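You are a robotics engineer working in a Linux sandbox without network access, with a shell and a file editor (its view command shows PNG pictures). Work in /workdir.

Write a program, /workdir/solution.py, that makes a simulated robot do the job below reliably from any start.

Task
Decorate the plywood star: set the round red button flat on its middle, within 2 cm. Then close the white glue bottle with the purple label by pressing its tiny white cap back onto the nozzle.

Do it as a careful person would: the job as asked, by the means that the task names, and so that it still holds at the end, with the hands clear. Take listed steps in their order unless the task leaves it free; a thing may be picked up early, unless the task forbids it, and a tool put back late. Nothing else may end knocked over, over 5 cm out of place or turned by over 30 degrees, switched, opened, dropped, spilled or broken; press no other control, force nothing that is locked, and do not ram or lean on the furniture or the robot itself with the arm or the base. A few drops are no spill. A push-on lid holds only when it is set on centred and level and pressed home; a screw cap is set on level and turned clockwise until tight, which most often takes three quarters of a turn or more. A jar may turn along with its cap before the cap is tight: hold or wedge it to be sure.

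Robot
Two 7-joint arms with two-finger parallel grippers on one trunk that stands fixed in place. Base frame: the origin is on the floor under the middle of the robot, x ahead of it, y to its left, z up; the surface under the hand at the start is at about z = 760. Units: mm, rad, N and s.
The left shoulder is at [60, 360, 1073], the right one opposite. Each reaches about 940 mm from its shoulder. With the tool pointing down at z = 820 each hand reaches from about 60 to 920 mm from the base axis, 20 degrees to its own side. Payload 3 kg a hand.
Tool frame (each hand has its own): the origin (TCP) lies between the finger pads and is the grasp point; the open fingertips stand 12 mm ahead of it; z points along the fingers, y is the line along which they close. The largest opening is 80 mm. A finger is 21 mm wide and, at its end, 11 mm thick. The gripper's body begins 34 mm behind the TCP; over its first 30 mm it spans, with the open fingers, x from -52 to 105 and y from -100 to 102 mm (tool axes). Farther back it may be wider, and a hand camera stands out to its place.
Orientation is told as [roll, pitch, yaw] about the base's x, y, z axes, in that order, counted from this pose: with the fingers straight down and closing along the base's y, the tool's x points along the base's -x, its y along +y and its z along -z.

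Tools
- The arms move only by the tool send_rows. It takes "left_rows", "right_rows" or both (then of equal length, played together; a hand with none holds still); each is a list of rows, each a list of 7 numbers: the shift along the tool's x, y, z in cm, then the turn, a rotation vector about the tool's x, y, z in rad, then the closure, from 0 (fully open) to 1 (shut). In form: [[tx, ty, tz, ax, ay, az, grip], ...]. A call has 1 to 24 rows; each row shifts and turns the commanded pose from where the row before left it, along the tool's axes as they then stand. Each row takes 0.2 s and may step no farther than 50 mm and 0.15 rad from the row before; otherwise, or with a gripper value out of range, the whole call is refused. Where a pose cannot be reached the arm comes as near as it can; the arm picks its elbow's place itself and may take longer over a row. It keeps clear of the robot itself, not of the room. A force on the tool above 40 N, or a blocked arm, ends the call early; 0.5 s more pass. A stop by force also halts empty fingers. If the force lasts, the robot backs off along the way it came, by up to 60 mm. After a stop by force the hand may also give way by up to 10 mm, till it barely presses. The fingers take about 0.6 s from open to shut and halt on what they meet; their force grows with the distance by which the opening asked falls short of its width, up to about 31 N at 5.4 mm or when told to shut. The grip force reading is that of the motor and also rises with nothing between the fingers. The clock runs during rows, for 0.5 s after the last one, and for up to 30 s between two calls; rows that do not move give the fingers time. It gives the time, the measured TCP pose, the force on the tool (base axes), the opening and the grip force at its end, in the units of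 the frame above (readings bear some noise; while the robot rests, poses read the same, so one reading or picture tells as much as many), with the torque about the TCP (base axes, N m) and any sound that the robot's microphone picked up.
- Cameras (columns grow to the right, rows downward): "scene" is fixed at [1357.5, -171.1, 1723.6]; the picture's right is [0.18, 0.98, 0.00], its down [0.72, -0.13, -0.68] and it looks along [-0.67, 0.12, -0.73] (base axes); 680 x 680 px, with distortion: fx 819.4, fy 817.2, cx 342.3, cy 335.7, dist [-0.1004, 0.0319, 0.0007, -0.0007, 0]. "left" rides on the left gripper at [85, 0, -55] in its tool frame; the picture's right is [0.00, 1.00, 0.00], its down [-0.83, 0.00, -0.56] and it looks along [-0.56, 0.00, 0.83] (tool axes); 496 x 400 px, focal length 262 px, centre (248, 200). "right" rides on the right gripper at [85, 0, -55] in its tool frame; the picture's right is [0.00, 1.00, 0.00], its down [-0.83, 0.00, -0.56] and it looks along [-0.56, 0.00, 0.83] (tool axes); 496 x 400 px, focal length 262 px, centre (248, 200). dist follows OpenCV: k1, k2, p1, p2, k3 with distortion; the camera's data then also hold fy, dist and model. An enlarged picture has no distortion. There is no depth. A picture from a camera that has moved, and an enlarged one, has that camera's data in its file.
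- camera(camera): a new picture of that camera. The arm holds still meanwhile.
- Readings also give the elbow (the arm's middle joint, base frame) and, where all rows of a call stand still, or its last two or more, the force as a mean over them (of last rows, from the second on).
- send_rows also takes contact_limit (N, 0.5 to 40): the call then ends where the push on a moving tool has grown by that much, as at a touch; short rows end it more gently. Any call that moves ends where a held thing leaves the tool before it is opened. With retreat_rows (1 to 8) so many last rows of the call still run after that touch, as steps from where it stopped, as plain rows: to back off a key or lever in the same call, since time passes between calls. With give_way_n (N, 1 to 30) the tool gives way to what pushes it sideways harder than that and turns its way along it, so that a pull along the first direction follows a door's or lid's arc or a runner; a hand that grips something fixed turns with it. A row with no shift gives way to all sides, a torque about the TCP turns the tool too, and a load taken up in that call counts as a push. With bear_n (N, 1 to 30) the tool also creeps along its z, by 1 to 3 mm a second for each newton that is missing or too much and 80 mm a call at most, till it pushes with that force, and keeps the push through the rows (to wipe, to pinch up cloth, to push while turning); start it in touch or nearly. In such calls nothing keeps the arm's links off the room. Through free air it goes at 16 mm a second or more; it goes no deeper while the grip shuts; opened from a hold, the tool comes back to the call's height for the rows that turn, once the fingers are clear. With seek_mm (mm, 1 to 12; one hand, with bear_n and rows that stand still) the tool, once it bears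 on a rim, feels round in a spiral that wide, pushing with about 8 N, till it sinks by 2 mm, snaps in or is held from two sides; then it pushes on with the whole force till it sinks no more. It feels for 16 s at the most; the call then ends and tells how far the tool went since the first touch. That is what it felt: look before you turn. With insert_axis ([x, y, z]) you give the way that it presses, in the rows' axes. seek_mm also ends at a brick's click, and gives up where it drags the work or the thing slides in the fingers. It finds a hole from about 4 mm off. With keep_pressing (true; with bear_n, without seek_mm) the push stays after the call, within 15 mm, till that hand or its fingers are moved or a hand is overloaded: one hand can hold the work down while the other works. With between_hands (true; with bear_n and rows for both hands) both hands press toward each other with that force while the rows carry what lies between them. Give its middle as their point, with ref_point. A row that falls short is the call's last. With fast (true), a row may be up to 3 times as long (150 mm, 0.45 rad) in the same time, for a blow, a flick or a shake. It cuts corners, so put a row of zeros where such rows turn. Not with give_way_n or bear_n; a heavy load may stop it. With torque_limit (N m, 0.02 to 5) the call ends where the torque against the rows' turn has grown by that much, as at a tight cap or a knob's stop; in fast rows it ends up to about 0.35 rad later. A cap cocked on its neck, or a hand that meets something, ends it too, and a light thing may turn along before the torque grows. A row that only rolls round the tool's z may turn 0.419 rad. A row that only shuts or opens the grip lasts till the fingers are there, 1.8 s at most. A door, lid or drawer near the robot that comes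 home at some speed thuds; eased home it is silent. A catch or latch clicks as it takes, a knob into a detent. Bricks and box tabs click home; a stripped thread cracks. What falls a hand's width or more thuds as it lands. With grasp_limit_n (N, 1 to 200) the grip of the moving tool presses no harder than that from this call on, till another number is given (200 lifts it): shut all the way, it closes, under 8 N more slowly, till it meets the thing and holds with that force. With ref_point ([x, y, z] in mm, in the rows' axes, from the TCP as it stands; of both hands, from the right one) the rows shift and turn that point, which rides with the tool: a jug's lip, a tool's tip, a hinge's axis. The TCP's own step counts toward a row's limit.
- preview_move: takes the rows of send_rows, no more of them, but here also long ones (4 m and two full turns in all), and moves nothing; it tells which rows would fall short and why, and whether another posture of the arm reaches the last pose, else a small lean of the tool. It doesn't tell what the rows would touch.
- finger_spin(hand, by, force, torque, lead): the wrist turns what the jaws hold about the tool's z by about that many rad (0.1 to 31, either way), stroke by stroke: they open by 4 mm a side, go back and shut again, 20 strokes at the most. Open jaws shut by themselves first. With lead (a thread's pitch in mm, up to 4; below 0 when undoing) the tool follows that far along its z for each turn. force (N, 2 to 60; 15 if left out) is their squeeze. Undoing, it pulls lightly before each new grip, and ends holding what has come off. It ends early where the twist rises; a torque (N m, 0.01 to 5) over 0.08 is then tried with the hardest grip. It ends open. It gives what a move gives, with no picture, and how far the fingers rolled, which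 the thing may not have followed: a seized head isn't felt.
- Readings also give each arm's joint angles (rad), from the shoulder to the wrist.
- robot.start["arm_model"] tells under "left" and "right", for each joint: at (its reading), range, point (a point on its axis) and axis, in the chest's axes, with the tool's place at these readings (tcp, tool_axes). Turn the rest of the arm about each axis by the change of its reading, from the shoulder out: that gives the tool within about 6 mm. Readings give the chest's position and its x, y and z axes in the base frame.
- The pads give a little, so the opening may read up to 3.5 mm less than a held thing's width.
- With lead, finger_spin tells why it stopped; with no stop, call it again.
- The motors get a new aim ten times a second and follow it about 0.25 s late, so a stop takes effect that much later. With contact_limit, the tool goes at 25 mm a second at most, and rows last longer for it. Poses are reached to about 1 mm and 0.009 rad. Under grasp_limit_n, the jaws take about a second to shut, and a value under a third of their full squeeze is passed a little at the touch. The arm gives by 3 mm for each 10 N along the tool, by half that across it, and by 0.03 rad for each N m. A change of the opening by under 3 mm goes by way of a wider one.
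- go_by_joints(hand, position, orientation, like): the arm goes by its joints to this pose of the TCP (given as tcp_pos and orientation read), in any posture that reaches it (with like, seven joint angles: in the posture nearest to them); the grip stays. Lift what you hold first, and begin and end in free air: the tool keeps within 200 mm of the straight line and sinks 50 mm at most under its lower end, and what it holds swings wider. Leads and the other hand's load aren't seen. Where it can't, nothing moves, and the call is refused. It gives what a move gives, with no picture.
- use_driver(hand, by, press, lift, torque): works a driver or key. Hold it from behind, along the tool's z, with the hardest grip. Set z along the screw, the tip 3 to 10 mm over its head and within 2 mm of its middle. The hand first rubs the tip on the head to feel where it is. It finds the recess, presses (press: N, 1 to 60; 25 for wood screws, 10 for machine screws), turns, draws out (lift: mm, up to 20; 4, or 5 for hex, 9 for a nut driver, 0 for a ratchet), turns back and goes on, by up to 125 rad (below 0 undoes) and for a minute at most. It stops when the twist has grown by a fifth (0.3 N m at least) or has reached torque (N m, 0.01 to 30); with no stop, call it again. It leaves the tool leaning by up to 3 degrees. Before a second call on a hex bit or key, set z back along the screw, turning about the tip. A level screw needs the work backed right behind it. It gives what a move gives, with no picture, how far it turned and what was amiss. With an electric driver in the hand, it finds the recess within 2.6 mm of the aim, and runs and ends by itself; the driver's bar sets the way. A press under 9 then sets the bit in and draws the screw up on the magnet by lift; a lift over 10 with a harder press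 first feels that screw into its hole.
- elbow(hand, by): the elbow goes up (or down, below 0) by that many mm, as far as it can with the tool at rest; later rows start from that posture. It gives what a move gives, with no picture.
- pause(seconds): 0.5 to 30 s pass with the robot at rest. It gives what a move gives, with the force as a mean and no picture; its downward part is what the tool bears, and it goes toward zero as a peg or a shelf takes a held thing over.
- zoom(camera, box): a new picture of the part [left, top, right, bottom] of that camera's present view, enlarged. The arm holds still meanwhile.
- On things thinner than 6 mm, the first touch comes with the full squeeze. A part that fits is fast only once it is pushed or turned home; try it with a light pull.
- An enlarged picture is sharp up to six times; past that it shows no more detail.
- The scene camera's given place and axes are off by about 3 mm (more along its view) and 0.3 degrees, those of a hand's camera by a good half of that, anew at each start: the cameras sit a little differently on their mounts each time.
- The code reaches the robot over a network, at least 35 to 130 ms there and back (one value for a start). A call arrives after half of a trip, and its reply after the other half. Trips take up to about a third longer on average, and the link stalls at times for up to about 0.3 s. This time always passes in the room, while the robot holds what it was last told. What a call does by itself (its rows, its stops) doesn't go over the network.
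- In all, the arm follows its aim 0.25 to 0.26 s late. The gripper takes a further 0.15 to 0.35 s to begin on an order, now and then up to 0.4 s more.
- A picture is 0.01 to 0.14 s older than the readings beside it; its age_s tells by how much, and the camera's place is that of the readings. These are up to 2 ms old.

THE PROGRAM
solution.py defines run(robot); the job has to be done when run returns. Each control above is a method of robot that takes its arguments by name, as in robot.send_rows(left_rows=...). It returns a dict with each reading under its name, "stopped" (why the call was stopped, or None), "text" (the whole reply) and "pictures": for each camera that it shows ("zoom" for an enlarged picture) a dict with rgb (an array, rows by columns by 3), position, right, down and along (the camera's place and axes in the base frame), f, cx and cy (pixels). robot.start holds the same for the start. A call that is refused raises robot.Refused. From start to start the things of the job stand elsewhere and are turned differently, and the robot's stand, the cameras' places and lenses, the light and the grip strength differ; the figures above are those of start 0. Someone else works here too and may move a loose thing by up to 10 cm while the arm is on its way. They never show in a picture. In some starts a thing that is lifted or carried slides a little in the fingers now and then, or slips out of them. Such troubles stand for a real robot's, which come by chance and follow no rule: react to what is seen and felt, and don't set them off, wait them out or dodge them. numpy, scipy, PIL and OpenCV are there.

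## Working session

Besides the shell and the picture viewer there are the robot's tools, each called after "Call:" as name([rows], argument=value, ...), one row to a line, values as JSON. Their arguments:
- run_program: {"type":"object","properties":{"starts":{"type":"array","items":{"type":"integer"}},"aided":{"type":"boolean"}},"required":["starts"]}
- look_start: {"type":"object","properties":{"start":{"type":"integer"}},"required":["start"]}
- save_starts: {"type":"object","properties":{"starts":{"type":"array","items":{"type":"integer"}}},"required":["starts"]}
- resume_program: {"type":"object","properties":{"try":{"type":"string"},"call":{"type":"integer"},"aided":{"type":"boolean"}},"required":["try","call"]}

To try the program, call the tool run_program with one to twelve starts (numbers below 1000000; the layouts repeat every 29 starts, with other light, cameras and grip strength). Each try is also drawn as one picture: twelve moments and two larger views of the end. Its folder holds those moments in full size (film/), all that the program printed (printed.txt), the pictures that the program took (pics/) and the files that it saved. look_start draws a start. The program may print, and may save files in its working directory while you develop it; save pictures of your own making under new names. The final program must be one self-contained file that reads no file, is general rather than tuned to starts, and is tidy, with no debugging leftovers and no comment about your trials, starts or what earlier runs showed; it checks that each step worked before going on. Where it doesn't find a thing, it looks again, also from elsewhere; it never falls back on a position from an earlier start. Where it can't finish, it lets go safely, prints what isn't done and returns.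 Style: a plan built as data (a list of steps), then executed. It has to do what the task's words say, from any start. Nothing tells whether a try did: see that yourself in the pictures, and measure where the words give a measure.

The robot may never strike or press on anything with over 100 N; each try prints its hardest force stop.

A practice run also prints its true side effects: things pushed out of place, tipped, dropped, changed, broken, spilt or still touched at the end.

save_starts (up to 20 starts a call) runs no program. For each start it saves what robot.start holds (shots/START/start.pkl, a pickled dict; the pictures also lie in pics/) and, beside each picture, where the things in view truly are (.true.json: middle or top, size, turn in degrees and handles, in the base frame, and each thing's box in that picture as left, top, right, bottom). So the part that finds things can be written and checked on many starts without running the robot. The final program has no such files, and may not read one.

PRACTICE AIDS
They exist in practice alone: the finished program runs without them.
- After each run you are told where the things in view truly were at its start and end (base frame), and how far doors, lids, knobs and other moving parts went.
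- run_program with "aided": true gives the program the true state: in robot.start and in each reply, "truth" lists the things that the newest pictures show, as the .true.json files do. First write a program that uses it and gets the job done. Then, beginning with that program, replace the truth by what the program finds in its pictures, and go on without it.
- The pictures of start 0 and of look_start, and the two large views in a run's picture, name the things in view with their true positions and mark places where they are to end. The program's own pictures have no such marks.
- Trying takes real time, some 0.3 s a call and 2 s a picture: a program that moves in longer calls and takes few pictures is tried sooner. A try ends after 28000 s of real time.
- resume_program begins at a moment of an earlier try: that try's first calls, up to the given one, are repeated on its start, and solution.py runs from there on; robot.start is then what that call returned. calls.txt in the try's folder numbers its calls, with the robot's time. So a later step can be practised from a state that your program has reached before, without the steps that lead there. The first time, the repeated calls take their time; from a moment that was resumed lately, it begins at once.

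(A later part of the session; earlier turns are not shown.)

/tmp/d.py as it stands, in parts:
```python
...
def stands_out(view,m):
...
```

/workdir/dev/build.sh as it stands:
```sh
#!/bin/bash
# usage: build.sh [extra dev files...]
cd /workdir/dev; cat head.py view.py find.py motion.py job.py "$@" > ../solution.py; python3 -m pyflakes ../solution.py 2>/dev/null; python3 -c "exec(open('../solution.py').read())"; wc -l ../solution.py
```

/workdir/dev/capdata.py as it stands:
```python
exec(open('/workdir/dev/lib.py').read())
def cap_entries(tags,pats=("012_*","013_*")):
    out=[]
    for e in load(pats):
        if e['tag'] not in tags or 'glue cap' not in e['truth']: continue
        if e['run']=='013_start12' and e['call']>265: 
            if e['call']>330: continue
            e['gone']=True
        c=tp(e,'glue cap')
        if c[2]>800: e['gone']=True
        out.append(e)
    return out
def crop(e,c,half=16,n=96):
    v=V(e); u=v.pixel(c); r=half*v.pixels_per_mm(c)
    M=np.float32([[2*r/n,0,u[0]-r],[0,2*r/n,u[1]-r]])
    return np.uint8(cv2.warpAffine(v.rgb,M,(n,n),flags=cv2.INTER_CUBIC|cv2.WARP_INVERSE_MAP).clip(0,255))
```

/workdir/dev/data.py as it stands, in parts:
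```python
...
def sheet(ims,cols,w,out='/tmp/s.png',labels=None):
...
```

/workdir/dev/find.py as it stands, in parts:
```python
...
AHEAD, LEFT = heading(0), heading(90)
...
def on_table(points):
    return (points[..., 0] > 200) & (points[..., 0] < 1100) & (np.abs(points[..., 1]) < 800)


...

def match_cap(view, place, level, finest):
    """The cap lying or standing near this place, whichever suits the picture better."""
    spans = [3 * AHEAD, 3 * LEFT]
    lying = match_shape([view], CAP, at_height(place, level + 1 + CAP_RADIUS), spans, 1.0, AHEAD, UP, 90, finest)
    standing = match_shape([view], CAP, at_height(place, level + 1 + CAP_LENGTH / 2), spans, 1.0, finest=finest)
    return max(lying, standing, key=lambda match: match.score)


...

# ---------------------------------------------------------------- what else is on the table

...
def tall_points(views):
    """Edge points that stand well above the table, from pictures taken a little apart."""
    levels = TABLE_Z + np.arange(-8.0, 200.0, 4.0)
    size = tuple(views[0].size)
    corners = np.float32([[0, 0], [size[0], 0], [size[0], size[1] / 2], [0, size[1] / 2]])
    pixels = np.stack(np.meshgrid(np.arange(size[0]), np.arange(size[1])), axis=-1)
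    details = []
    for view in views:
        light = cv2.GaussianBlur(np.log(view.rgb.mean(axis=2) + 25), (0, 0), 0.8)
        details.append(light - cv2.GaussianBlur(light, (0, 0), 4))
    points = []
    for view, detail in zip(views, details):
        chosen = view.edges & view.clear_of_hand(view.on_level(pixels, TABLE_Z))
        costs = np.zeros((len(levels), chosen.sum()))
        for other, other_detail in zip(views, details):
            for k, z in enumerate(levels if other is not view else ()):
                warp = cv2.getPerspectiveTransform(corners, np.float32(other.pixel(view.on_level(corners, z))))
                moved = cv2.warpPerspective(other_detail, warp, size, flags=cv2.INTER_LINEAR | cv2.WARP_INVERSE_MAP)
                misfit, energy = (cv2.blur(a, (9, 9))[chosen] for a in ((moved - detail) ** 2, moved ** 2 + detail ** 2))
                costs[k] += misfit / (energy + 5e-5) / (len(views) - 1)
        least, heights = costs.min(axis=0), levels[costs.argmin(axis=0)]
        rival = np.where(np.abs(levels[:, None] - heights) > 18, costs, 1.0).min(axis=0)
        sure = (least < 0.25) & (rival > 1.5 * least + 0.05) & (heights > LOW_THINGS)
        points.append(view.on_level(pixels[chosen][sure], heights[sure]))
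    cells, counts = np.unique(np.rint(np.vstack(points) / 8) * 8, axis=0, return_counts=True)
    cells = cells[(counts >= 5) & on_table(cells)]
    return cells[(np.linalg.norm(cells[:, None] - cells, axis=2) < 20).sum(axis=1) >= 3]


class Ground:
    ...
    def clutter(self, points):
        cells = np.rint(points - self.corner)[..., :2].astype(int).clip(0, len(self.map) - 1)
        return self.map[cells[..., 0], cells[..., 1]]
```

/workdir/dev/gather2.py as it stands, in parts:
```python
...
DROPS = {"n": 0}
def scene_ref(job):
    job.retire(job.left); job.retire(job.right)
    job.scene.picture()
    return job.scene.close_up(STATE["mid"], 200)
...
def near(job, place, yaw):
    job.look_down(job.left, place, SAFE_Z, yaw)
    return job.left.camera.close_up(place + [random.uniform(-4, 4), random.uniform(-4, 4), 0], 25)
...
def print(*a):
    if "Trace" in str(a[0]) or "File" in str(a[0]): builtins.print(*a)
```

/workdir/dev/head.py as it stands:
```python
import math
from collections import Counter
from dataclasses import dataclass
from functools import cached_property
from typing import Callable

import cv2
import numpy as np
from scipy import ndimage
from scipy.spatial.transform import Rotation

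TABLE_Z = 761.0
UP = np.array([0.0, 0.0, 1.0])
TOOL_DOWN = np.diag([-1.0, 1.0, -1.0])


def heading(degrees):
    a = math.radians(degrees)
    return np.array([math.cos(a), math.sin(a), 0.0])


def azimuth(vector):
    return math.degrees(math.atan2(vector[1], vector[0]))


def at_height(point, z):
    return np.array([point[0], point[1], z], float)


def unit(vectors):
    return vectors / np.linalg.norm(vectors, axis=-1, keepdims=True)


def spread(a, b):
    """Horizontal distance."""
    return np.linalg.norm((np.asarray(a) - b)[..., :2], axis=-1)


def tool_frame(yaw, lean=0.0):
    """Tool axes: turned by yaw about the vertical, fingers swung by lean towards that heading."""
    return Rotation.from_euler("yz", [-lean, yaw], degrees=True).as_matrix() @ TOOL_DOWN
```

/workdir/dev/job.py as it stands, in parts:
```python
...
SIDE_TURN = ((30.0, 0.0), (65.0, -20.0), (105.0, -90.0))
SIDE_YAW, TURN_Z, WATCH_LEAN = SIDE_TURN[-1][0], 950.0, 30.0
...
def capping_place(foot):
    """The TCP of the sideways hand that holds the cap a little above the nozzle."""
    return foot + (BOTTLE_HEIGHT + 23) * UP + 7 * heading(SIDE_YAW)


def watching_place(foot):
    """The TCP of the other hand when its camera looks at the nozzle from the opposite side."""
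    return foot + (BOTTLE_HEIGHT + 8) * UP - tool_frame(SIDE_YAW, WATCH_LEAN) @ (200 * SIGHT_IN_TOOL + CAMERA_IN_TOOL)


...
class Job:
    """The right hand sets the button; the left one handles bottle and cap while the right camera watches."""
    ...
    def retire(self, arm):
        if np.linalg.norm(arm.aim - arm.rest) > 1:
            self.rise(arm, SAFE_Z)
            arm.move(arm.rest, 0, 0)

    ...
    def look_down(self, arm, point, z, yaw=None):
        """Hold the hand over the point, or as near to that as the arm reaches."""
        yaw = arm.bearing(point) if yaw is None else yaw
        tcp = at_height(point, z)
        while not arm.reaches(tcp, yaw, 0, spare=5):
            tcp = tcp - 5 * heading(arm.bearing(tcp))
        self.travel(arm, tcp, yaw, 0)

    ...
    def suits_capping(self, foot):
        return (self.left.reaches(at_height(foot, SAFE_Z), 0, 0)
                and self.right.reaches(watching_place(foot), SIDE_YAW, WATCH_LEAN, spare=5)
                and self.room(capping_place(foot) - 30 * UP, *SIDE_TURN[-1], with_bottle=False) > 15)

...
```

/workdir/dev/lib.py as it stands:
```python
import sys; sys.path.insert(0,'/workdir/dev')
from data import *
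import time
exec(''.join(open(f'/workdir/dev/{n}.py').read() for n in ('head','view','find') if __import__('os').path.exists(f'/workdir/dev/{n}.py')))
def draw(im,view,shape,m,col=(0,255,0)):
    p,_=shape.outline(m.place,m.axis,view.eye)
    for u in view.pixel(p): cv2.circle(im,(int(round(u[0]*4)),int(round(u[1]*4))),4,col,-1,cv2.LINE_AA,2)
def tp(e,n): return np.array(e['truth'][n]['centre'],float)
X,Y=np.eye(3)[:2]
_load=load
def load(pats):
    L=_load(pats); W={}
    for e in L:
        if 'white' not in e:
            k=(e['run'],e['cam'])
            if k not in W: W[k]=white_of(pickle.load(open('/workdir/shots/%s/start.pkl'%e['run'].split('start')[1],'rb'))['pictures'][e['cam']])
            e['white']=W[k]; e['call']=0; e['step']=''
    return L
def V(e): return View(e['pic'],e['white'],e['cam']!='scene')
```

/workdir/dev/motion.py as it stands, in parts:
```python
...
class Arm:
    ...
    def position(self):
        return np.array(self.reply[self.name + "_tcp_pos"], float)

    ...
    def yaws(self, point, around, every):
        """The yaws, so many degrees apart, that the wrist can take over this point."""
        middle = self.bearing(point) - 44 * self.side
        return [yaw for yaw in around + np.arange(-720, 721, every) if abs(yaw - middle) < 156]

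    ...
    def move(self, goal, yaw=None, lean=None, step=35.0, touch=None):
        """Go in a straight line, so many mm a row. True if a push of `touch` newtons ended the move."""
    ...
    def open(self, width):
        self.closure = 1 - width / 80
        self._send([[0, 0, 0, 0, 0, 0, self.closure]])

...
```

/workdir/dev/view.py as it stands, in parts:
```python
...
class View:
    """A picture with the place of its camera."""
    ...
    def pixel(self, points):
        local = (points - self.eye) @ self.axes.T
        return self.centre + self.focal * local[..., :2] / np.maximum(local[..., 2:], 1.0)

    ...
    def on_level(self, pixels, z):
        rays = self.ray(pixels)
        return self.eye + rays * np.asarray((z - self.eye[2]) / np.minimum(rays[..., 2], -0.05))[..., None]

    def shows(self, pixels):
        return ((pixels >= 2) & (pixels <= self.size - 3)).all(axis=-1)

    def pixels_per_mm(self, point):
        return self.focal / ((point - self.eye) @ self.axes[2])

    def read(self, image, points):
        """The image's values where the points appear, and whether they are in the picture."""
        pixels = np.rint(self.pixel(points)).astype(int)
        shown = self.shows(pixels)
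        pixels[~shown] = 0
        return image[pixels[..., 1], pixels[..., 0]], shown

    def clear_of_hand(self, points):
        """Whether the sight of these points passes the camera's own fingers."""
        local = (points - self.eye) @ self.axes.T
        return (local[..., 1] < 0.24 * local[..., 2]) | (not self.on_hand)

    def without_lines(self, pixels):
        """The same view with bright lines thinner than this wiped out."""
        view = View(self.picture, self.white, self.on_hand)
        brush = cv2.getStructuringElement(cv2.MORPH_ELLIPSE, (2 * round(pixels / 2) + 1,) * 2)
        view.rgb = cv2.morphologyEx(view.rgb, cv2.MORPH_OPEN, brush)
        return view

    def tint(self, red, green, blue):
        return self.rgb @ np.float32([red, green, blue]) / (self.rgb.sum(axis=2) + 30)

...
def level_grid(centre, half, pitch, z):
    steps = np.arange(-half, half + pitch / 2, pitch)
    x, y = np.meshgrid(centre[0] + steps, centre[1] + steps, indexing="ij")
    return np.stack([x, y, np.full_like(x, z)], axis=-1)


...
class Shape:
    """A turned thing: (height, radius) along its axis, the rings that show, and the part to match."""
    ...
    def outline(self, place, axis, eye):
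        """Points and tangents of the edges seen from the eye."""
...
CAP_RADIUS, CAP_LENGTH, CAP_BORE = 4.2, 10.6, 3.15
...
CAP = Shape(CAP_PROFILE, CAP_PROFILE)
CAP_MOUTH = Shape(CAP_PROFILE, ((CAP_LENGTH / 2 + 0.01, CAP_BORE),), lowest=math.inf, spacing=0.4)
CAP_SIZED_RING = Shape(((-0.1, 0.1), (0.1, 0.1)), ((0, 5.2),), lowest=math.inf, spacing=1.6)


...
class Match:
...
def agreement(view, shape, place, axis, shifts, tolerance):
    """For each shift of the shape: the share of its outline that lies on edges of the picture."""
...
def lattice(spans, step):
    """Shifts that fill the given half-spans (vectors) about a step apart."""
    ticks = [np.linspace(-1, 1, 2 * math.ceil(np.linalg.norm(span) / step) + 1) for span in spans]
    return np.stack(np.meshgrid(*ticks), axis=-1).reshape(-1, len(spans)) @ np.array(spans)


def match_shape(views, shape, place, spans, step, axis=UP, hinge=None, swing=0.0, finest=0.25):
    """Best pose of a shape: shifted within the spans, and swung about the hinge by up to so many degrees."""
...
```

```bash
cd /workdir; python3 - <<'E'
s=open('dev/find.py').read()
a=s.index('def match_cap'); b=s.index('# ---------------------------------------------------------------- what else')
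s=s[:a]+'''def best_spots(grid, score, least):
    peaks = (score == ndimage.maximum_filter(score, 11)) & (score > least)
    return grid[peaks][np.argsort(-score[peaks])]


def around(image, distance):
    """The image shifted by this many cells in twelve directions."""
    return np.array([np.roll(image, np.rint(distance * heading(a)[:2]).astype(int), (0, 1)) for a in range(0, 360, 30)])


def white_spots(view, centre, half):
    """White specks of the cap's size that have a darker rim all round, the clearest first."""
    grid = level_grid(centre, half, 1.0, TABLE_Z + 6)
    rgb, shown = view.flatten(grid)
    light = np.log(rgb.min(axis=2) + 15)
    core = cv2.GaussianBlur(cv2.morphologyEx(light, cv2.MORPH_OPEN, np.ones((3, 3))), (0, 0), 1.5)
    steps = core - np.minimum(around(light, 5.5), around(light, 7))
    score = (steps / 0.15).clip(-1, 1).mean(axis=0) + 0.3 * np.sort(steps, axis=0)[2].clip(0, 1)
    return best_spots(grid, score * shown * view.is_white(cv2.GaussianBlur(rgb, (0, 0), 1.5)), 0.7)


def changed_spots(view, earlier, centre, half):
    """Specks that differ between two pictures of the fixed camera, the clearest first."""
    grid = level_grid(centre, half, 2.0, TABLE_Z + 5)
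    (now, shown), (before, _) = view.flatten(grid), earlier.flatten(grid)
    change = np.log((now + 25) / (before + 25)).clip(-0.25, 0.25)
    change = np.abs(cv2.GaussianBlur(change - ndimage.median_filter(change, (15, 15, 1)), (0, 0), 1.0)).max(axis=2)
    change = cv2.GaussianBlur(change, (0, 0), 1.5)
    return best_spots(grid, (change - np.sort(around(change, 8), axis=0)[-3]) * shown * on_table(grid), 0.02)


def find_cap(view, place, level, like=None):
    """The cap near this place: lying any way round or standing, or else much like an earlier match."""
    plain = view.white_parts(1.6 * view.pixels_per_mm(place))
    spans, step = ([4 * AHEAD, 4 * LEFT], 0.5) if like else ([9 * AHEAD, 9 * LEFT], 1.0)
    matches = []
    for axis in [like.axis] if like else [UP, *map(heading, range(0, 180, 45))]:
        standing = abs(axis[2]) > 0.5
        middle = at_height(place, level + 1 + (CAP_LENGTH / 2 if standing else CAP_RADIUS))
        match = match_shape([plain], CAP, middle, spans, step, axis, UP, 0 if standing else 15)
        match.score -= 0.15 * standing
        if view.is_white(view.read(view.rgb, match.place + lattice([2 * AHEAD, 2 * LEFT], 0.5))[0].mean(axis=0)):
            matches.append(match)
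    best = max(matches, key=lambda match: match.score, default=None)
    return best if best and best.score > 0.38 else None


def shows_bore(view, cap):
    """Whether the end that the cap's axis points to is the open one."""
    return agreement(view, CAP_MOUTH, cap.place, cap.axis, lattice([0.4 * AHEAD, 0.4 * LEFT], 0.2), 0.2).max() > 0.45


'''+s[b:]
open('dev/find.py','w').write(s)
s=open('dev/view.py').read()
s=s.replace('''    def tint(self,''','''    def white_parts(self, pixels):
        """The same view without thin lines and with all that is dark made even."""
        view = self.without_lines(pixels)
        view.rgb = np.maximum(view.rgb, np.float32(0.4 * self.brightest))
        return view

    def flatten(self, grid):
        """The picture laid out on a level grid, and where the grid is in sight."""
        pixels = np.float32(self.pixel(grid))
        cell = spread(grid[0, 0], grid[0, 1]) * self.pixels_per_mm(grid.mean(axis=(0, 1)))
        rgb = cv2.remap(cv2.GaussianBlur(self.rgb, (0, 0), 0.4 * cell), pixels, None, cv2.INTER_LINEAR,
                        borderMode=cv2.BORDER_REPLICATE)
        return rgb, self.shows(pixels) & self.clear_of_hand(grid)

    @cached_property
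    def brightest(self):
        return np.percentile(self.rgb.min(axis=2), 98)

    def is_white(self, rgb):
        return (np.ptp(rgb, axis=-1) < 0.2 * rgb.max(axis=-1)) & (rgb.min(axis=-1) > 0.52 * self.brightest)

    def tint(self,''')
s=s.replace('''CAP_SIZED_RING = Shape(((-0.1, 0.1), (0.1, 0.1)), ((0, 5.2),), lowest=math.inf, spacing=1.6)
''','')
open('dev/view.py','w').write(s)
E
cat > dev/evalcap.py <<'E'
exec(open('/workdir/dev/capdata.py').read())
L=pickle.load(open('/tmp/near.pkl','rb')) if len(sys.argv)<2 else cap_entries(('near','see_cap','hover_over_cap'),sys.argv[1:])
rng=np.random.default_rng(0); bore=[]; S=[]
for e in L:
    v=V(e); c=tp(e,'glue cap'); mid=v.on_level(v.size/2,766); t=e['truth']['glue cap']
    there=not e.get('gone') and spread(c,mid)<14
    if there and spread(c,mid)>8: mid=c+4*X
    ax=heading(t['yaw']+90) if t['tilt']>45 else UP
    hover=e['tag']=='hover_over_cap'
    if hover and ax@(v.eye-c)<0: ax=-ax
    m=find_cap(v,c+[*rng.uniform(-1.5,1.5,2),0] if hover and there else mid,TABLE_Z,Match(c,ax,1) if hover else None)
    k=(e['run'],e['call'],e['tag'])
    if not there:
        if m: print('FALSE',k,round(m.score,2),m.axis.round(1))
        continue
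    if not m: print('MISS',k); continue
    ang=np.degrees(np.arccos(min(1,abs(m.axis@ax)))); S.append(m.score)
    if spread(m.place,c)>3.3 or ang>10: print('OFF',k,round(m.score,2),round(spread(m.place,c),1),round(ang))
    if hover and ax[2]==0 and unit(at_height(v.eye-c,0))@ax>0.8:
        ring=agreement(v, CAP_MOUTH, m.place, m.axis, lattice([0.4 * AHEAD, 0.4 * LEFT], 0.2), 0.2).max()
        bore.append((ring,e,c))
print(np.percentile(S,[0,5,25,50]).round(2))
bore.sort(key=lambda b:b[0])
sheet([crop(e,c,10) for _,e,c in bore],14,120,labels=['%.2f'%b[0] for b in bore])
E
python3 dev/evalcap.py
cat > /tmp/e.py <<'E'
exec(open('/workdir/dev/capdata.py').read())
A=cap_entries(('scene_ref','wide','near'),('013_*',))
for i,e in enumerate(A):
    if 'dist' not in e['pic'] or e.get('gone') or e['call']<10: continue
    st=pickle.load(open('/workdir/shots/%s/start.pkl'%e['run'].split('start')[1],'rb'))['pictures']['scene']
    a,b=V(e),View(st,e['white'],False); c=tp(A[min(i+5,len(A)-1)],'glue cap')
    t0=time.time(); P=changed_spots(a,b,np.array([650,150,761.]),450); t1=time.time()
    k=np.nonzero(spread(P,c)<12)[0]
    print(e['run'],e['call'],len(P),'rank',k[:1],spread(P,c)[k[:1]].round(),'shown',a.shows(a.pixel(c)),round(t1-t0,1))
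E
python3 /tmp/e.py
```

```text
OFF ('013_start13', 59, 'near') 0.46 3.5 11
OFF ('013_start13', 61, 'near') 0.53 1.5 15
OFF ('013_start13', 66, 'hover_over_cap') 0.58 1.7 15
[0.4  0.46 0.57 0.61]
013_start11 51 27 rank [2] [7.] shown True 2.2
013_start11 94 29 rank [12] [11.] shown True 2.0
013_start11 126 33 rank [2] [8.] shown True 2.1
013_start11 165 60 rank [5] [9.] shown True 2.0
013_start11 197 67 rank [15] [12.] shown True 2.1
013_start11 229 75 rank [] [] shown True 2.4
013_start11 257 81 rank [] [] shown True 2.4
013_start11 297 79 rank [] [] shown True 2.5
013_start11 318 76 rank [] [] shown True 2.2
013_start11 346 79 rank [0] [7.] shown True 2.2
013_start12 65 15 rank [1] [9.] shown True 2.5
013_start12 98 18 rank [0] [6.] shown True 2.4
013_start12 138 17 rank [1] [9.] shown True 2.4
013_start12 168 18 rank [2] [4.] shown True 2.3
013_start12 219 18 rank [0] [4.] shown True 2.3
013_start13 51 30 rank [9] [5.] shown True 2.2
013_start13 84 31 rank [8] [4.] shown True 2.3
013_start13 124 26 rank [7] [4.] shown True 2.3
013_start13 164 75 rank [5] [9.] shown True 2.4
013_start13 195 89 rank [26] [9.] shown True 2.3
013_start13 216 89 rank [28] [9.] shown True 2.1
013_start13 247 85 rank [15] [9.] shown True 2.2
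013_start13 276 92 rank [0] [5.] shown True 2.3
013_start13 321 93 rank [3] [4.] shown True 2.3
013_start13 358 97 rank [32] [6.] shown True 2.2
013_start13 411 93 rank [6] [6.] shown True 2.6
013_start14 51 20 rank [1] [4.] shown True 2.2
013_start14 96 25 rank [4] [5.] shown True 2.1
013_start14 126 84 rank [19] [6.] shown True 2.2
013_start14 157 91 rank [2] [2.] shown True 2.2
013_start14 238 90 rank [1] [3.] shown True 2.0
013_start14 268 85 rank [1] [3.] shown True 2.4
```

View /tmp/s.png

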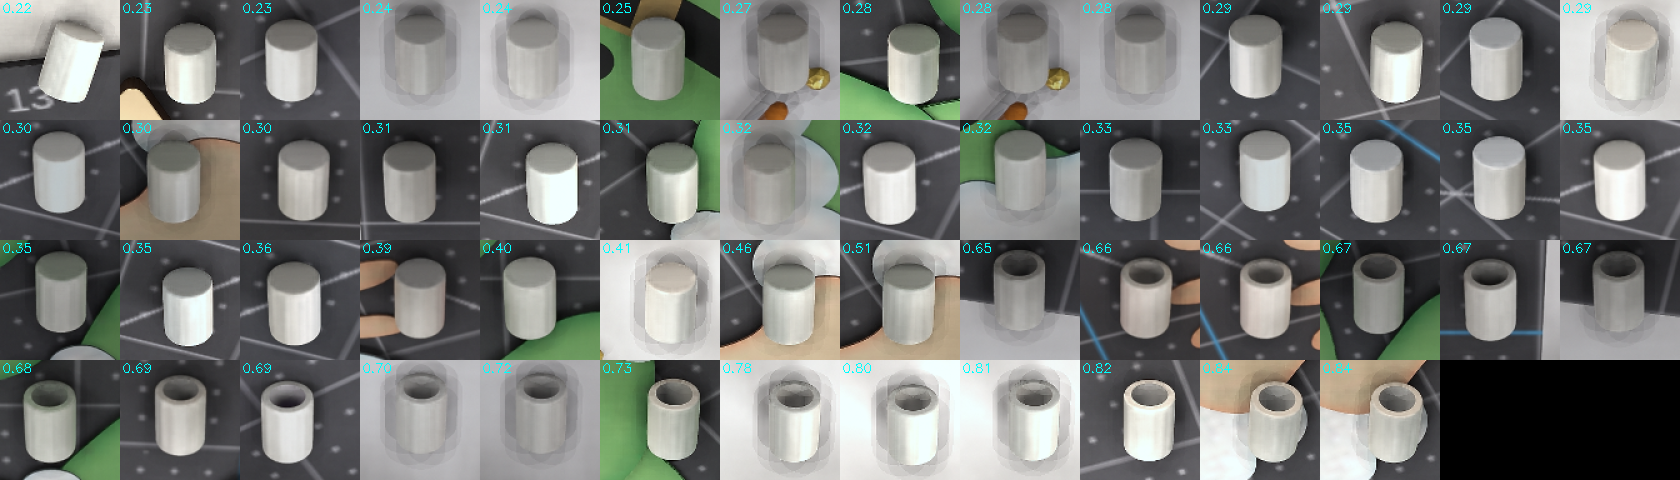

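```bash
cd /workdir; sed -i 's/0.2), 0.2).max() > 0.45/0.2), 0.2).max() > 0.58/' dev/find.py; cat > /tmp/e.py <<'E'
exec(open('/workdir/dev/capdata.py').read())
A=cap_entries(('scene_ref','wide','near'),('013_*',))
D=[]
for i,e in enumerate(A):
    if 'dist' not in e['pic'] or e.get('gone') or e['call']<10: continue
    st=pickle.load(open('/workdir/shots/%s/start.pkl'%e['run'].split('start')[1],'rb'))['pictures']['scene']
    a,b=V(e),View(st,e['white'],False); c=tp(A[min(i+5,len(A)-1)],'glue cap')
    grid = level_grid(np.array([650,150,761.]), 450, 2.0, TABLE_Z + 5)
    (now, shown), (before, _) = a.flatten(grid), b.flatten(grid)
    D.append((e,c,grid,now,before,shown*on_table(grid)))
def ev(clip=0.15,k=1.5,rings=(7,10),s2=1.5,med=31,show=False):
    rk=[]
    for e,c,grid,now,before,ok in D:
        change = np.uint8((128+256*np.log((now + 25) / (before + 25))).clip(0,255))
        change = ((np.float32(change)-cv2.medianBlur(change,med))/256).clip(-clip,clip)
        change = cv2.GaussianBlur(np.abs(cv2.GaussianBlur(change, (0, 0), 1.0)).max(axis=2), (0, 0), s2)
        sc=(change - k*np.max([around(change, r).max(axis=0) for r in rings],axis=0))*ok
        P=best_spots(grid,sc,0.01)
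        i=np.nonzero(spread(P,c)<14)[0]; rk.append(int(i[0]) if len(i) else -1)
        if show: print(e['run'],e['call'],len(P),rk[-1],(P[rk[-1]]-c).round() if len(i) else '', np.sort(sc[sc==ndimage.maximum_filter(sc,11)])[::-1][:4].round(3))
    print(dict(clip=clip,k=k,rings=rings,s2=s2,med=med),rk)
ev();ev(k=1);ev(k=1,rings=(7,));ev(k=1,rings=(9,));ev(k=1,clip=.08,rings=(9,));ev(k=1,clip=.08,rings=(9,),s2=2.5);ev(k=1,clip=.08,rings=(9,),med=21);ev(k=1,rings=(9,),clip=.1,show=True)
E
python3 /tmp/e.py
```

```text
{'clip': 0.15, 'k': 1.5, 'rings': (7, 10), 's2': 1.5, 'med': 31} [1, 1, 1, 1, 1, 1, 1, 1, 1, 1, 0, 0, 0, -1, 0, -1, 4, 3, 0, -1, -1, 4, 4, -1, -1, -1, -1, -1, -1, -1, -1, -1]
{'clip': 0.15, 'k': 1, 'rings': (7, 10), 's2': 1.5, 'med': 31} [1, 1, 1, 1, 1, 1, 1, 6, 4, 1, 0, 0, 0, -1, 0, 3, 2, 2, 0, 4, 4, 2, 3, 15, -1, 8, 0, 0, 28, 0, 29, 3]
{'clip': 0.15, 'k': 1, 'rings': (7,), 's2': 1.5, 'med': 31} [1, 2, 2, 3, 2, 1, 1, 7, 6, 1, 0, 0, 0, -1, 0, 3, 2, 2, 0, 4, 7, 2, 3, 25, -1, 15, 1, 0, 44, 12, 8, 12]
{'clip': 0.15, 'k': 1, 'rings': (9,), 's2': 1.5, 'med': 31} [2, 2, 2, 4, 2, 2, 2, 4, 4, 2, 0, 0, 0, -1, 0, 2, 2, 2, 0, 9, 9, 2, 2, 12, -1, 21, 0, 0, 2, 0, 29, 0]
{'clip': 0.08, 'k': 1, 'rings': (9,), 's2': 1.5, 'med': 31} [2, 2, 2, -1, 2, 1, 1, -1, 4, 2, 0, 0, 0, -1, 0, 2, 4, 4, 0, 10, 10, 4, 6, 16, -1, 31, 0, 2, -1, 26, -1, 0]
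{'clip': 0.08, 'k': 1, 'rings': (9,), 's2': 2.5, 'med': 31} [3, 2, 2, -1, 2, 1, 1, 3, 3, 2, 0, 0, 0, -1, 0, 0, 3, 3, 0, -1, 9, 4, 3, -1, -1, -1, 0, 1, 15, 13, -1, 0]
{'clip': 0.08, 'k': 1, 'rings': (9,), 's2': 1.5, 'med': 21} [5, 1, 3, -1, 5, 1, 2, -1, 5, 3, 0, 0, 0, -1, 0, 5, 4, 4, 1, 28, 24, 8, 7, 23, -1, 31, 0, 1, -1, 17, -1, 0]
013_start11 51 27 2 [ 7. -1. -1.] [0.086 0.066 0.055 0.042]
013_start11 94 22 2 [13.  1. -1.] [0.086 0.066 0.063 0.042]
013_start11 126 28 2 [ 8. -1. -1.] [0.086 0.064 0.055 0.042]
013_start11 165 63 -1  [0.085 0.066 0.042 0.042]
013_start11 197 63 2 [13. -4. -2.] [0.083 0.066 0.051 0.043]
013_start11 229 67 1 [12. -1. -1.] [0.081 0.066 0.064 0.042]
013_start11 257 63 2 [12. -3. -1.] [0.083 0.066 0.065 0.042]
013_start11 297 69 -1  [0.081 0.066 0.042 0.041]
013_start11 318 66 4 [13. -1. -1.] [0.083 0.066 0.043 0.042]
013_start11 346 63 2 [ 9.  1. -1.] [0.084 0.064 0.054 0.044]
013_start12 65 6 0 [ 7.  3. -1.] [0.066 0.023 0.017 0.017]
013_start12 98 11 0 [ 4. -2. -1.] [0.047 0.022 0.018 0.018]
013_start12 138 15 0 [ 8. -3. -3.] [0.058 0.021 0.02  0.017]
013_start12 168 17 -1  [0.023 0.018 0.017 0.017]
013_start12 219 14 0 [ 2. -2. -1.] [0.048 0.02  0.018 0.018]
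013_start13 51 26 1 [ 9. -5.  0.] [0.052 0.048 0.046 0.043]
013_start13 84 19 3 [ 8. -1. -2.] [0.052 0.045 0.044 0.042]
013_start13 124 20 3 [ 8. -3. -2.] [0.056 0.046 0.04  0.039]
013_start13 164 47 0 [ 8. -5. -1.] [0.067 0.057 0.048 0.048]
013_start13 195 49 9 [ 7. -5. -1.] [0.058 0.047 0.047 0.034]
013_start13 216 50 10 [ 7. -5. -1.] [0.055 0.05  0.048 0.035]
013_start13 247 52 3 [  5. -10.  -1.] [0.054 0.048 0.043 0.039]
013_start13 276 50 4 [ 2. -3. -1.] [0.056 0.05  0.048 0.038]
013_start13 321 48 13 [ 8.  6. -1.] [0.056 0.053 0.05  0.037]
013_start13 358 50 -1  [0.055 0.049 0.047 0.034]
013_start13 411 47 25 [12.  2. -1.] [0.056 0.05  0.048 0.037]
013_start14 51 20 0 [ 2. 11. -1.] [0.049 0.029 0.023 0.022]
013_start14 96 18 0 [ 3. 10. -2.] [0.042 0.037 0.03  0.028]
013_start14 126 61 21 [-5.  6. -3.] [0.032 0.029 0.029 0.029]
013_start14 157 54 6 [ 2.  3. -1.] [0.034 0.032 0.032 0.031]
013_start14 238 57 -1  [0.039 0.037 0.033 0.031]
013_start14 268 53 0 [ 3.  9. -1.] [0.044 0.036 0.035 0.033]
{'clip': 0.1, 'k': 1, 'rings': (9,), 's2': 1.5, 'med': 31} [2, 2, 2, -1, 2, 1, 2, -1, 4, 2, 0, 0, 0, -1, 0, 1, 3, 3, 0, 9, 10, 3, 4, 13, -1, 25, 0, 0, 21, 6, -1, 0]
```

```bash
cd /workdir; python3 - <<'E'
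s=open('dev/find.py').read()
a=s.index('def changed_spots'); b=s.index('def find_cap(')
s=s[:a]+'''def changed_spots(view, earlier, centre, half):
    """Lone specks that differ between two pictures of the fixed camera, the clearest and nearest first."""
    grid = level_grid(centre, half, 2.0, TABLE_Z + 5)
    (now, shown), (before, _) = view.flatten(grid), earlier.flatten(grid)
    change = np.uint8((128 + 256 * np.log((now + 25) / (before + 25))).clip(0, 255))
    change = ((np.float32(change) - cv2.medianBlur(change, 31)) / 256).clip(-0.15, 0.15)
    change = cv2.GaussianBlur(np.abs(cv2.GaussianBlur(change, (0, 0), 1.0)).max(axis=2), (0, 0), 1.5)
    lone = change - np.maximum(around(change, 7), around(change, 10)).max(axis=0)
    return best_spots(grid, lone * shown * on_table(grid) / (1 + spread(grid, centre) / 200), 0.006)


'''+s[b:]
s=s.replace("([9 * AHEAD, 9 * LEFT], 1.0)","([16 * AHEAD, 16 * LEFT], 1.0)")
open('dev/find.py','w').write(s)
E
sed -i 's/mid=c+4\*X/mid=c+10*X/; s/spread(c,mid)<14/spread(c,mid)<18/' dev/evalcap.py; time python3 dev/evalcap.py
cat > dev/stress.py <<'E'


import random
def run(robot):
    job = Job(robot); out = []
    job.bottle = np.array([620.0, 71, 762])
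    def attempt(name, f):
        try: f()
        except Setback as e:
            for a in (job.left, job.right):
                out.append(f"{name}: {e} | {a.name} pos {a.position.round()} yaw {a.yaw:.0f} lean {a.lean:.0f} q {np.round(a.reply[a.name + '_joint angles'], 2)}")
            out.append("    " + (job.left if "left" in str(e) else job.right).reply["text"][:300].replace("\n", " "))
    random.seed(1)
    for foot in ([620.0, 71, 762], [690, 120, 762], [600, 10, 762], [600, 170, 762], [660, 30, 762], [720, 180, 762]):
        job.bottle = np.array(foot, float)
        if not job.suits_capping(job.bottle): out.append(f"unsuited {foot}"); continue
        attempt("retire", lambda: (job.retire(job.left), job.retire(job.right)))
        for yaw, lean in SIDE_TURN: attempt("side", lambda: job.left.move(at_height(job.bottle + 60 * heading(SIDE_YAW), TURN_Z + 40), yaw, lean))
        attempt("watch", lambda: job.right.move(watching_place(job.bottle) + 40 * UP, SIDE_YAW, WATCH_LEAN))
        attempt("cap", lambda: job.left.move(capping_place(job.bottle) + 52 * heading(SIDE_YAW) + 15 * UP))
        attempt(f"retire right {foot}", lambda: job.retire(job.right))
        attempt(f"retire left {foot}", lambda: job.retire(job.left))
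    for k in range(70):
        p = np.array([random.uniform(400, 900), random.uniform(-120, 450), 761.0])
        yaw = random.choice(job.left.yaws(p, 0, 10))
        before = f"from {job.left.aim.round()} {job.left.yaw:.0f}"
        attempt(f"look {before} to {p.round()} {yaw}", lambda: job.look_down(job.left, p, random.choice([950, 1000]), yaw))
    open("notes.txt", "w").write("\n".join(out) + "\n")
E
dev/build.sh stress.py
```

```text
FALSE ('012_start4', 248, 'see_cap') 0.42 [0. 1. 0.]
FALSE ('012_start4', 291, 'see_cap') 0.42 [0. 1. 0.]
FALSE ('012_start4', 502, 'see_cap') 0.4 [0. 1. 0.]
FALSE ('012_start4', 561, 'see_cap') 0.5 [0. 1. 0.]
OFF ('013_start13', 59, 'near') 0.46 3.5 11
OFF ('013_start13', 61, 'near') 0.53 1.5 15
OFF ('013_start13', 66, 'hover_over_cap') 0.58 1.7 15
[0.4  0.46 0.57 0.61]
1230 ../solution.py
real	1m9.984s
user	1m7.102s
sys	0m2.428s
```

Call:
run_program(starts=[4], aided=true)

```text
start 4: the program ran to its end; ended at 447 s after 151 calls; force stops 0; side effects: none; picture: runs/014_start4/film.png
truly, at the start (base frame, mm): button middle [653.0, -143.0, 762.0], turned -36.0 degrees; plywood star middle [679.0, -33.0, 763.0], turned 90.0 degrees; glue bottle middle [719.0, 129.0, 823.0], turned 60.0 degrees; elf right lower leg middle [561.0, 254.0, 763.0], turned to 0.0 degrees (shut 0.0, open 45.0); cutting mat middle [550.0, 250.0, 761.0], turned -90.0 degrees; elf right thigh middle [616.0, 279.0, 763.0], turned to 0.0 degrees (shut 0.0, open 40.0); elf left thigh middle [595.0, 351.0, 763.0], turned to -0.0 degrees (shut 0.0, open -40.0); elf left lower leg middle [530.0, 349.0, 763.0], turned to -0.0 degrees (shut 0.0, open -45.0); elf right forearm middle [698.0, 242.0, 763.0], turned to 0.0 degrees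 (shut 0.0, open 80.0); white card middle [559.0, 106.0, 762.0]; pick-up tool middle [562.0, 91.0, 768.0], turned -20.0 degrees; stud pot lid middle [572.0, -189.0, 764.0], turned -90.0 degrees; elf right upper arm middle [731.0, 287.0, 763.0], turned to 0.0 degrees (shut 0.0, open 60.0); postal scale tare button middle [751.0, -255.0, 779.0], slid to -0.0 (shut 0.0, open 2.0); gift tag middle [675.0, -285.0, 761.0], turned -94.0 degrees; gift tag middle [570.0, -285.0, 761.0], turned -84.0 degrees
truly, at the end (base frame, mm): button middle [653.0, -143.0, 762.0], turned -36.0 degrees; plywood star middle [679.0, -33.0, 763.0], turned 90.0 degrees; glue bottle middle [719.0, 129.0, 823.0], turned 60.0 degrees; stud pot middle [522.0, -134.0, 769.0], turned -90.0 degrees; tweezers middle [558.0, -14.0, 767.0], turned -35.0 degrees; tweezers leaf middle [558.0, -23.0, 767.0], turned to -0.0 degrees (shut 0.0, open 5.0); pick-up tool cap middle [544.0, 40.0, 768.0], turned -20.0 degrees; pick-up tool middle [562.0, 91.0, 768.0], turned -20.0 degrees; stud pot lid middle [572.0, -189.0, 764.0], turned -90.0 degrees; white card middle [559.0, 106.0, 762.0]; embossing folder middle [584.0, -430.0, 822.0], turned to -0.0 degrees (shut 0.0, open 100.0); press bed middle [595.0, -430.0, 816.0], slid to 0.0 (shut 0.0, open 172.0); press crank middle [680.0, -453.0, 848.0], turned to 0.0 degrees (shut 0.0, open 1080.0); gift tag middle [570.0, -285.0, 761.0], turned -84.0 degrees; pencil middle [295.0, -430.0, 764.0], turned -82.0 degrees; eraser middle [360.0, -540.0, 766.0], turned -20.0 degrees
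truly, parts that move: elf right lower leg turns from 0 (shut) to 45 (open) degrees: 0 at the start, 0 to 0 on the way, 0 at the end; elf right thigh turns from 0 (shut) to 40 (open) degrees: 0 at the start, 0 to 0 on the way, 0 at the end; elf left thigh turns from 0 (shut) to -40 (open) degrees: -0 at the start, -0 to -0 on the way, -0 at the end; elf left lower leg turns from 0 (shut) to -45 (open) degrees: -0 at the start, -0 to -0 on the way, -0 at the end; elf right forearm turns from 0 (shut) to 80 (open) degrees: 0 at the start, 0 to 0 on the way, 0 at the end; elf right upper arm turns from 0 (shut) to 60 (open) degrees: 0 at the start, 0 to 0 on the way, 0 at the end; postal scale tare button slides from 0 (shut) to 2 (open) mm: -0 at the start, -0 to -0 on the way, -0 at the end; elf left forearm turns from 0 (shut) to -80 (open) degrees: -0 at the start, -0 to -0 on the way, -0 at the end
```

```bash
cd /workdir; cat runs/014_start4/notes.txt | cut -c1-330
```

```text
unsuited [720, 180, 762]
```

```bash
cd /workdir; cat > /tmp/f.py <<'E'
exec(open('/workdir/dev/capdata.py').read())
src=open('/workdir/dev/find.py').read().replace("best.score > 0.38","best.score > 0.3"); exec(src)
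L=pickle.load(open('/tmp/near.pkl','rb'))
T=[];F=[]
for e in L:
    if e['tag']=='hover_over_cap': continue
    v=V(e); c=tp(e,'glue cap'); mid=v.on_level(v.size/2,766)
    there=not e.get('gone') and spread(c,mid)<18
    m=find_cap(v,mid,TABLE_Z)
    if not m: continue
    pts=CAP.outline(m.place,m.axis,v.eye)[0]-m.place
    g=v.without_lines(1.6*v.pixels_per_mm(mid)).rgb.min(axis=2)+15
    r=[np.mean(np.log(v.read(g,m.place+a*pts)[0]/v.read(g,m.place+b*pts)[0]).clip(-.3,.3)) for a,b in ((.85,1.15),(.5,1.15),(.3,1.2))]
    (T if there else F).append((*r,m.score,e['run'],e['call']))
for r in sorted(T)[:8]: print('T %.3f %.3f %.3f  %.2f'%r[:4],*r[4:])
for r in sorted(F,key=lambda r:-r[3])[:14]: print('F %.3f %.3f %.3f  %.2f'%r[:4],*r[4:])
E
python3 /tmp/f.py
```

```text
T 0.036 0.163 0.141  0.61 013_start13 203
T 0.046 0.164 0.174  0.63 013_start13 256
T 0.050 0.167 0.168  0.59 013_start13 224
T 0.051 0.188 0.187  0.59 013_start13 174
T 0.051 0.196 0.195  0.60 013_start11 267
T 0.060 0.150 0.161  0.61 013_start11 204
T 0.080 0.200 0.188  0.64 013_start12 75
T 0.084 0.225 0.225  0.48 013_start12 145
F -0.069 -0.071 -0.047  0.50 012_start4 561
F -0.103 -0.103 -0.095  0.42 012_start4 248
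F -0.093 -0.092 -0.084  0.42 012_start4 291
F -0.063 -0.080 -0.057  0.40 012_start4 502
F -0.031 -0.032 -0.040  0.37 012_start4 436
F -0.069 -0.075 -0.059  0.37 012_start4 636
F -0.026 -0.011 -0.014  0.37 012_start4 300
F -0.045 -0.039 -0.041  0.36 012_start4 444
F -0.029 -0.015 -0.018  0.36 012_start4 408
F -0.035 -0.049 -0.057  0.35 012_start4 438
F -0.031 -0.061 -0.037  0.34 012_start4 454
F -0.075 -0.042 -0.066  0.34 012_start4 535
F 0.012 -0.023 0.016  0.34 012_start4 460
F -0.026 -0.011 -0.004  0.33 012_start4 608
```

```bash
cd /workdir; cp -r dev /tmp/dev_v1; python3 - <<'E'
s=open('dev/find.py').read()
a=s.index('def find_cap('); b=s.index('def shows_bore')
s=s[:a]+'''def stands_out(view, cap):
    """Whether what fills this outline is white, and brighter than what lies just outside it."""
    outline = CAP.outline(cap.place, cap.axis, view.eye)[0] - cap.place
    inside, outside = (view.read(view.rgb, cap.place + scale * outline)[0] for scale in (0.5, 1.15))
    step = np.log((inside.min(axis=1) + 15) / (outside.min(axis=1) + 15)).clip(-0.3, 0.3).mean()
    return step > 0.03 and view.is_white(inside.mean(axis=0))


def find_cap(view, place, level, like=None):
    """The cap near this place: lying any way round or standing, or else much like an earlier match."""
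    view = view.without_lines(1.6 * view.pixels_per_mm(place))
    plain = view.repainted(np.maximum(view.rgb, np.float32(0.4 * view.brightest)))
    spans, step = ([4 * AHEAD, 4 * LEFT], 0.5) if like else ([16 * AHEAD, 16 * LEFT], 1.0)
    matches = []
    for axis in [like.axis] if like else [UP, *map(heading, range(0, 180, 45))]:
        upright = abs(axis[2]) > 0.5
        middle = at_height(place, level + 1 + (CAP_LENGTH / 2 if upright else CAP_RADIUS))
        match = match_shape([plain], CAP, middle, spans, step, axis, UP, 0 if upright else 15)
        match.score -= 0.1 * upright
        if match.score > 0.36 and stands_out(view, match):
            matches.append(match)
    return max(matches, key=lambda match: match.score, default=None)


'''+s[b:]
s=s.replace('''        cells = np.rint(points - self.corner)[..., :2].astype(int).clip(0, len(self.map) - 1)
        return self.map[cells[..., 0], cells[..., 1]]''','''        cells = np.moveaxis((points - self.corner)[..., :2], -1, 0)
        return ndimage.map_coordinates(self.map, cells, order=0, cval=1.0)''')
open('dev/find.py','w').write(s)
s=open('dev/view.py').read()
a=s.index('    def without_lines'); b=s.index('    def flatten')
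s=s[:a]+'''    def repainted(self, rgb):
        view = View(self.picture, self.white, self.on_hand)
        view.rgb = rgb
        return view

    def without_lines(self, pixels):
        """The same view with bright lines thinner than this wiped out."""
        brush = cv2.getStructuringElement(cv2.MORPH_ELLIPSE, (2 * round(pixels / 2) + 1,) * 2)
        return self.repainted(cv2.morphologyEx(self.rgb, cv2.MORPH_OPEN, brush))

'''+s[b:]
open('dev/view.py','w').write(s)
E
python3 dev/evalcap.py
cat > /tmp/g.py <<'E'
exec(open('/workdir/dev/capdata.py').read())
L=[e for e in load(('010_*','011_*','012_*','013_*')) if e['tag'] in ('confirm_cap','look_over','see_bottle') or 'glue cap' in e['truth'] and tp(e,'glue cap')[2]==880 and e['call']==0]
for e in L: print(e['run'],e['tag'],e['cam'],e['truth'].get('glue cap',{}).get('centre'),e['truth']['button'].get('tilt'),round(V(e).pixels_per_mm(tp(e,'glue bottle')+55*UP),1))
E
python3 /tmp/g.py | grep -v 'see_bottle' 
```

```text
MISS ('013_start11', 251, 'hover_over_cap')
MISS ('013_start11', 279, 'hover_over_cap')
MISS ('013_start12', 80, 'hover_over_cap')
OFF ('013_start13', 59, 'near') 0.46 3.5 11
OFF ('013_start13', 61, 'near') 0.53 1.5 15
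OFF ('013_start13', 66, 'hover_over_cap') 0.58 1.7 15
MISS ('013_start13', 260, 'hover_over_cap')
[0.4  0.46 0.57 0.61]
010_start4 capped_r right [653.0, 105.0, 880.0] 0 7.2
010_start5 capped_r right [654.0, 101.0, 880.0] 0 7.3
011_start10 capped_r right [654.0, 58.0, 880.0] 0 7.1
011_start25 capped_r right [652.0, 155.0, 880.0] 0 7.2
011_start27 capped_r right [703.0, 54.0, 880.0] 0 7.1
011_start6 capped_r right [603.0, 102.0, 880.0] 0 7.2
011_start8 capped_r right [703.0, 106.0, 880.0] 0 7.1
011_start9 capped_r right [700.0, 104.0, 880.0] 0 7.1
012_start4 confirm_cap right [611.0, 67.0, 880.0] 0 6.8
012_start9 confirm_cap right [692.0, 123.0, 880.0] 0 6.8
012_start9 look_over left [766.0, 126.0, 880.0] 0 6.9
012_start9 look_over left [766.0, 126.0, 880.0] 0 6.7
```

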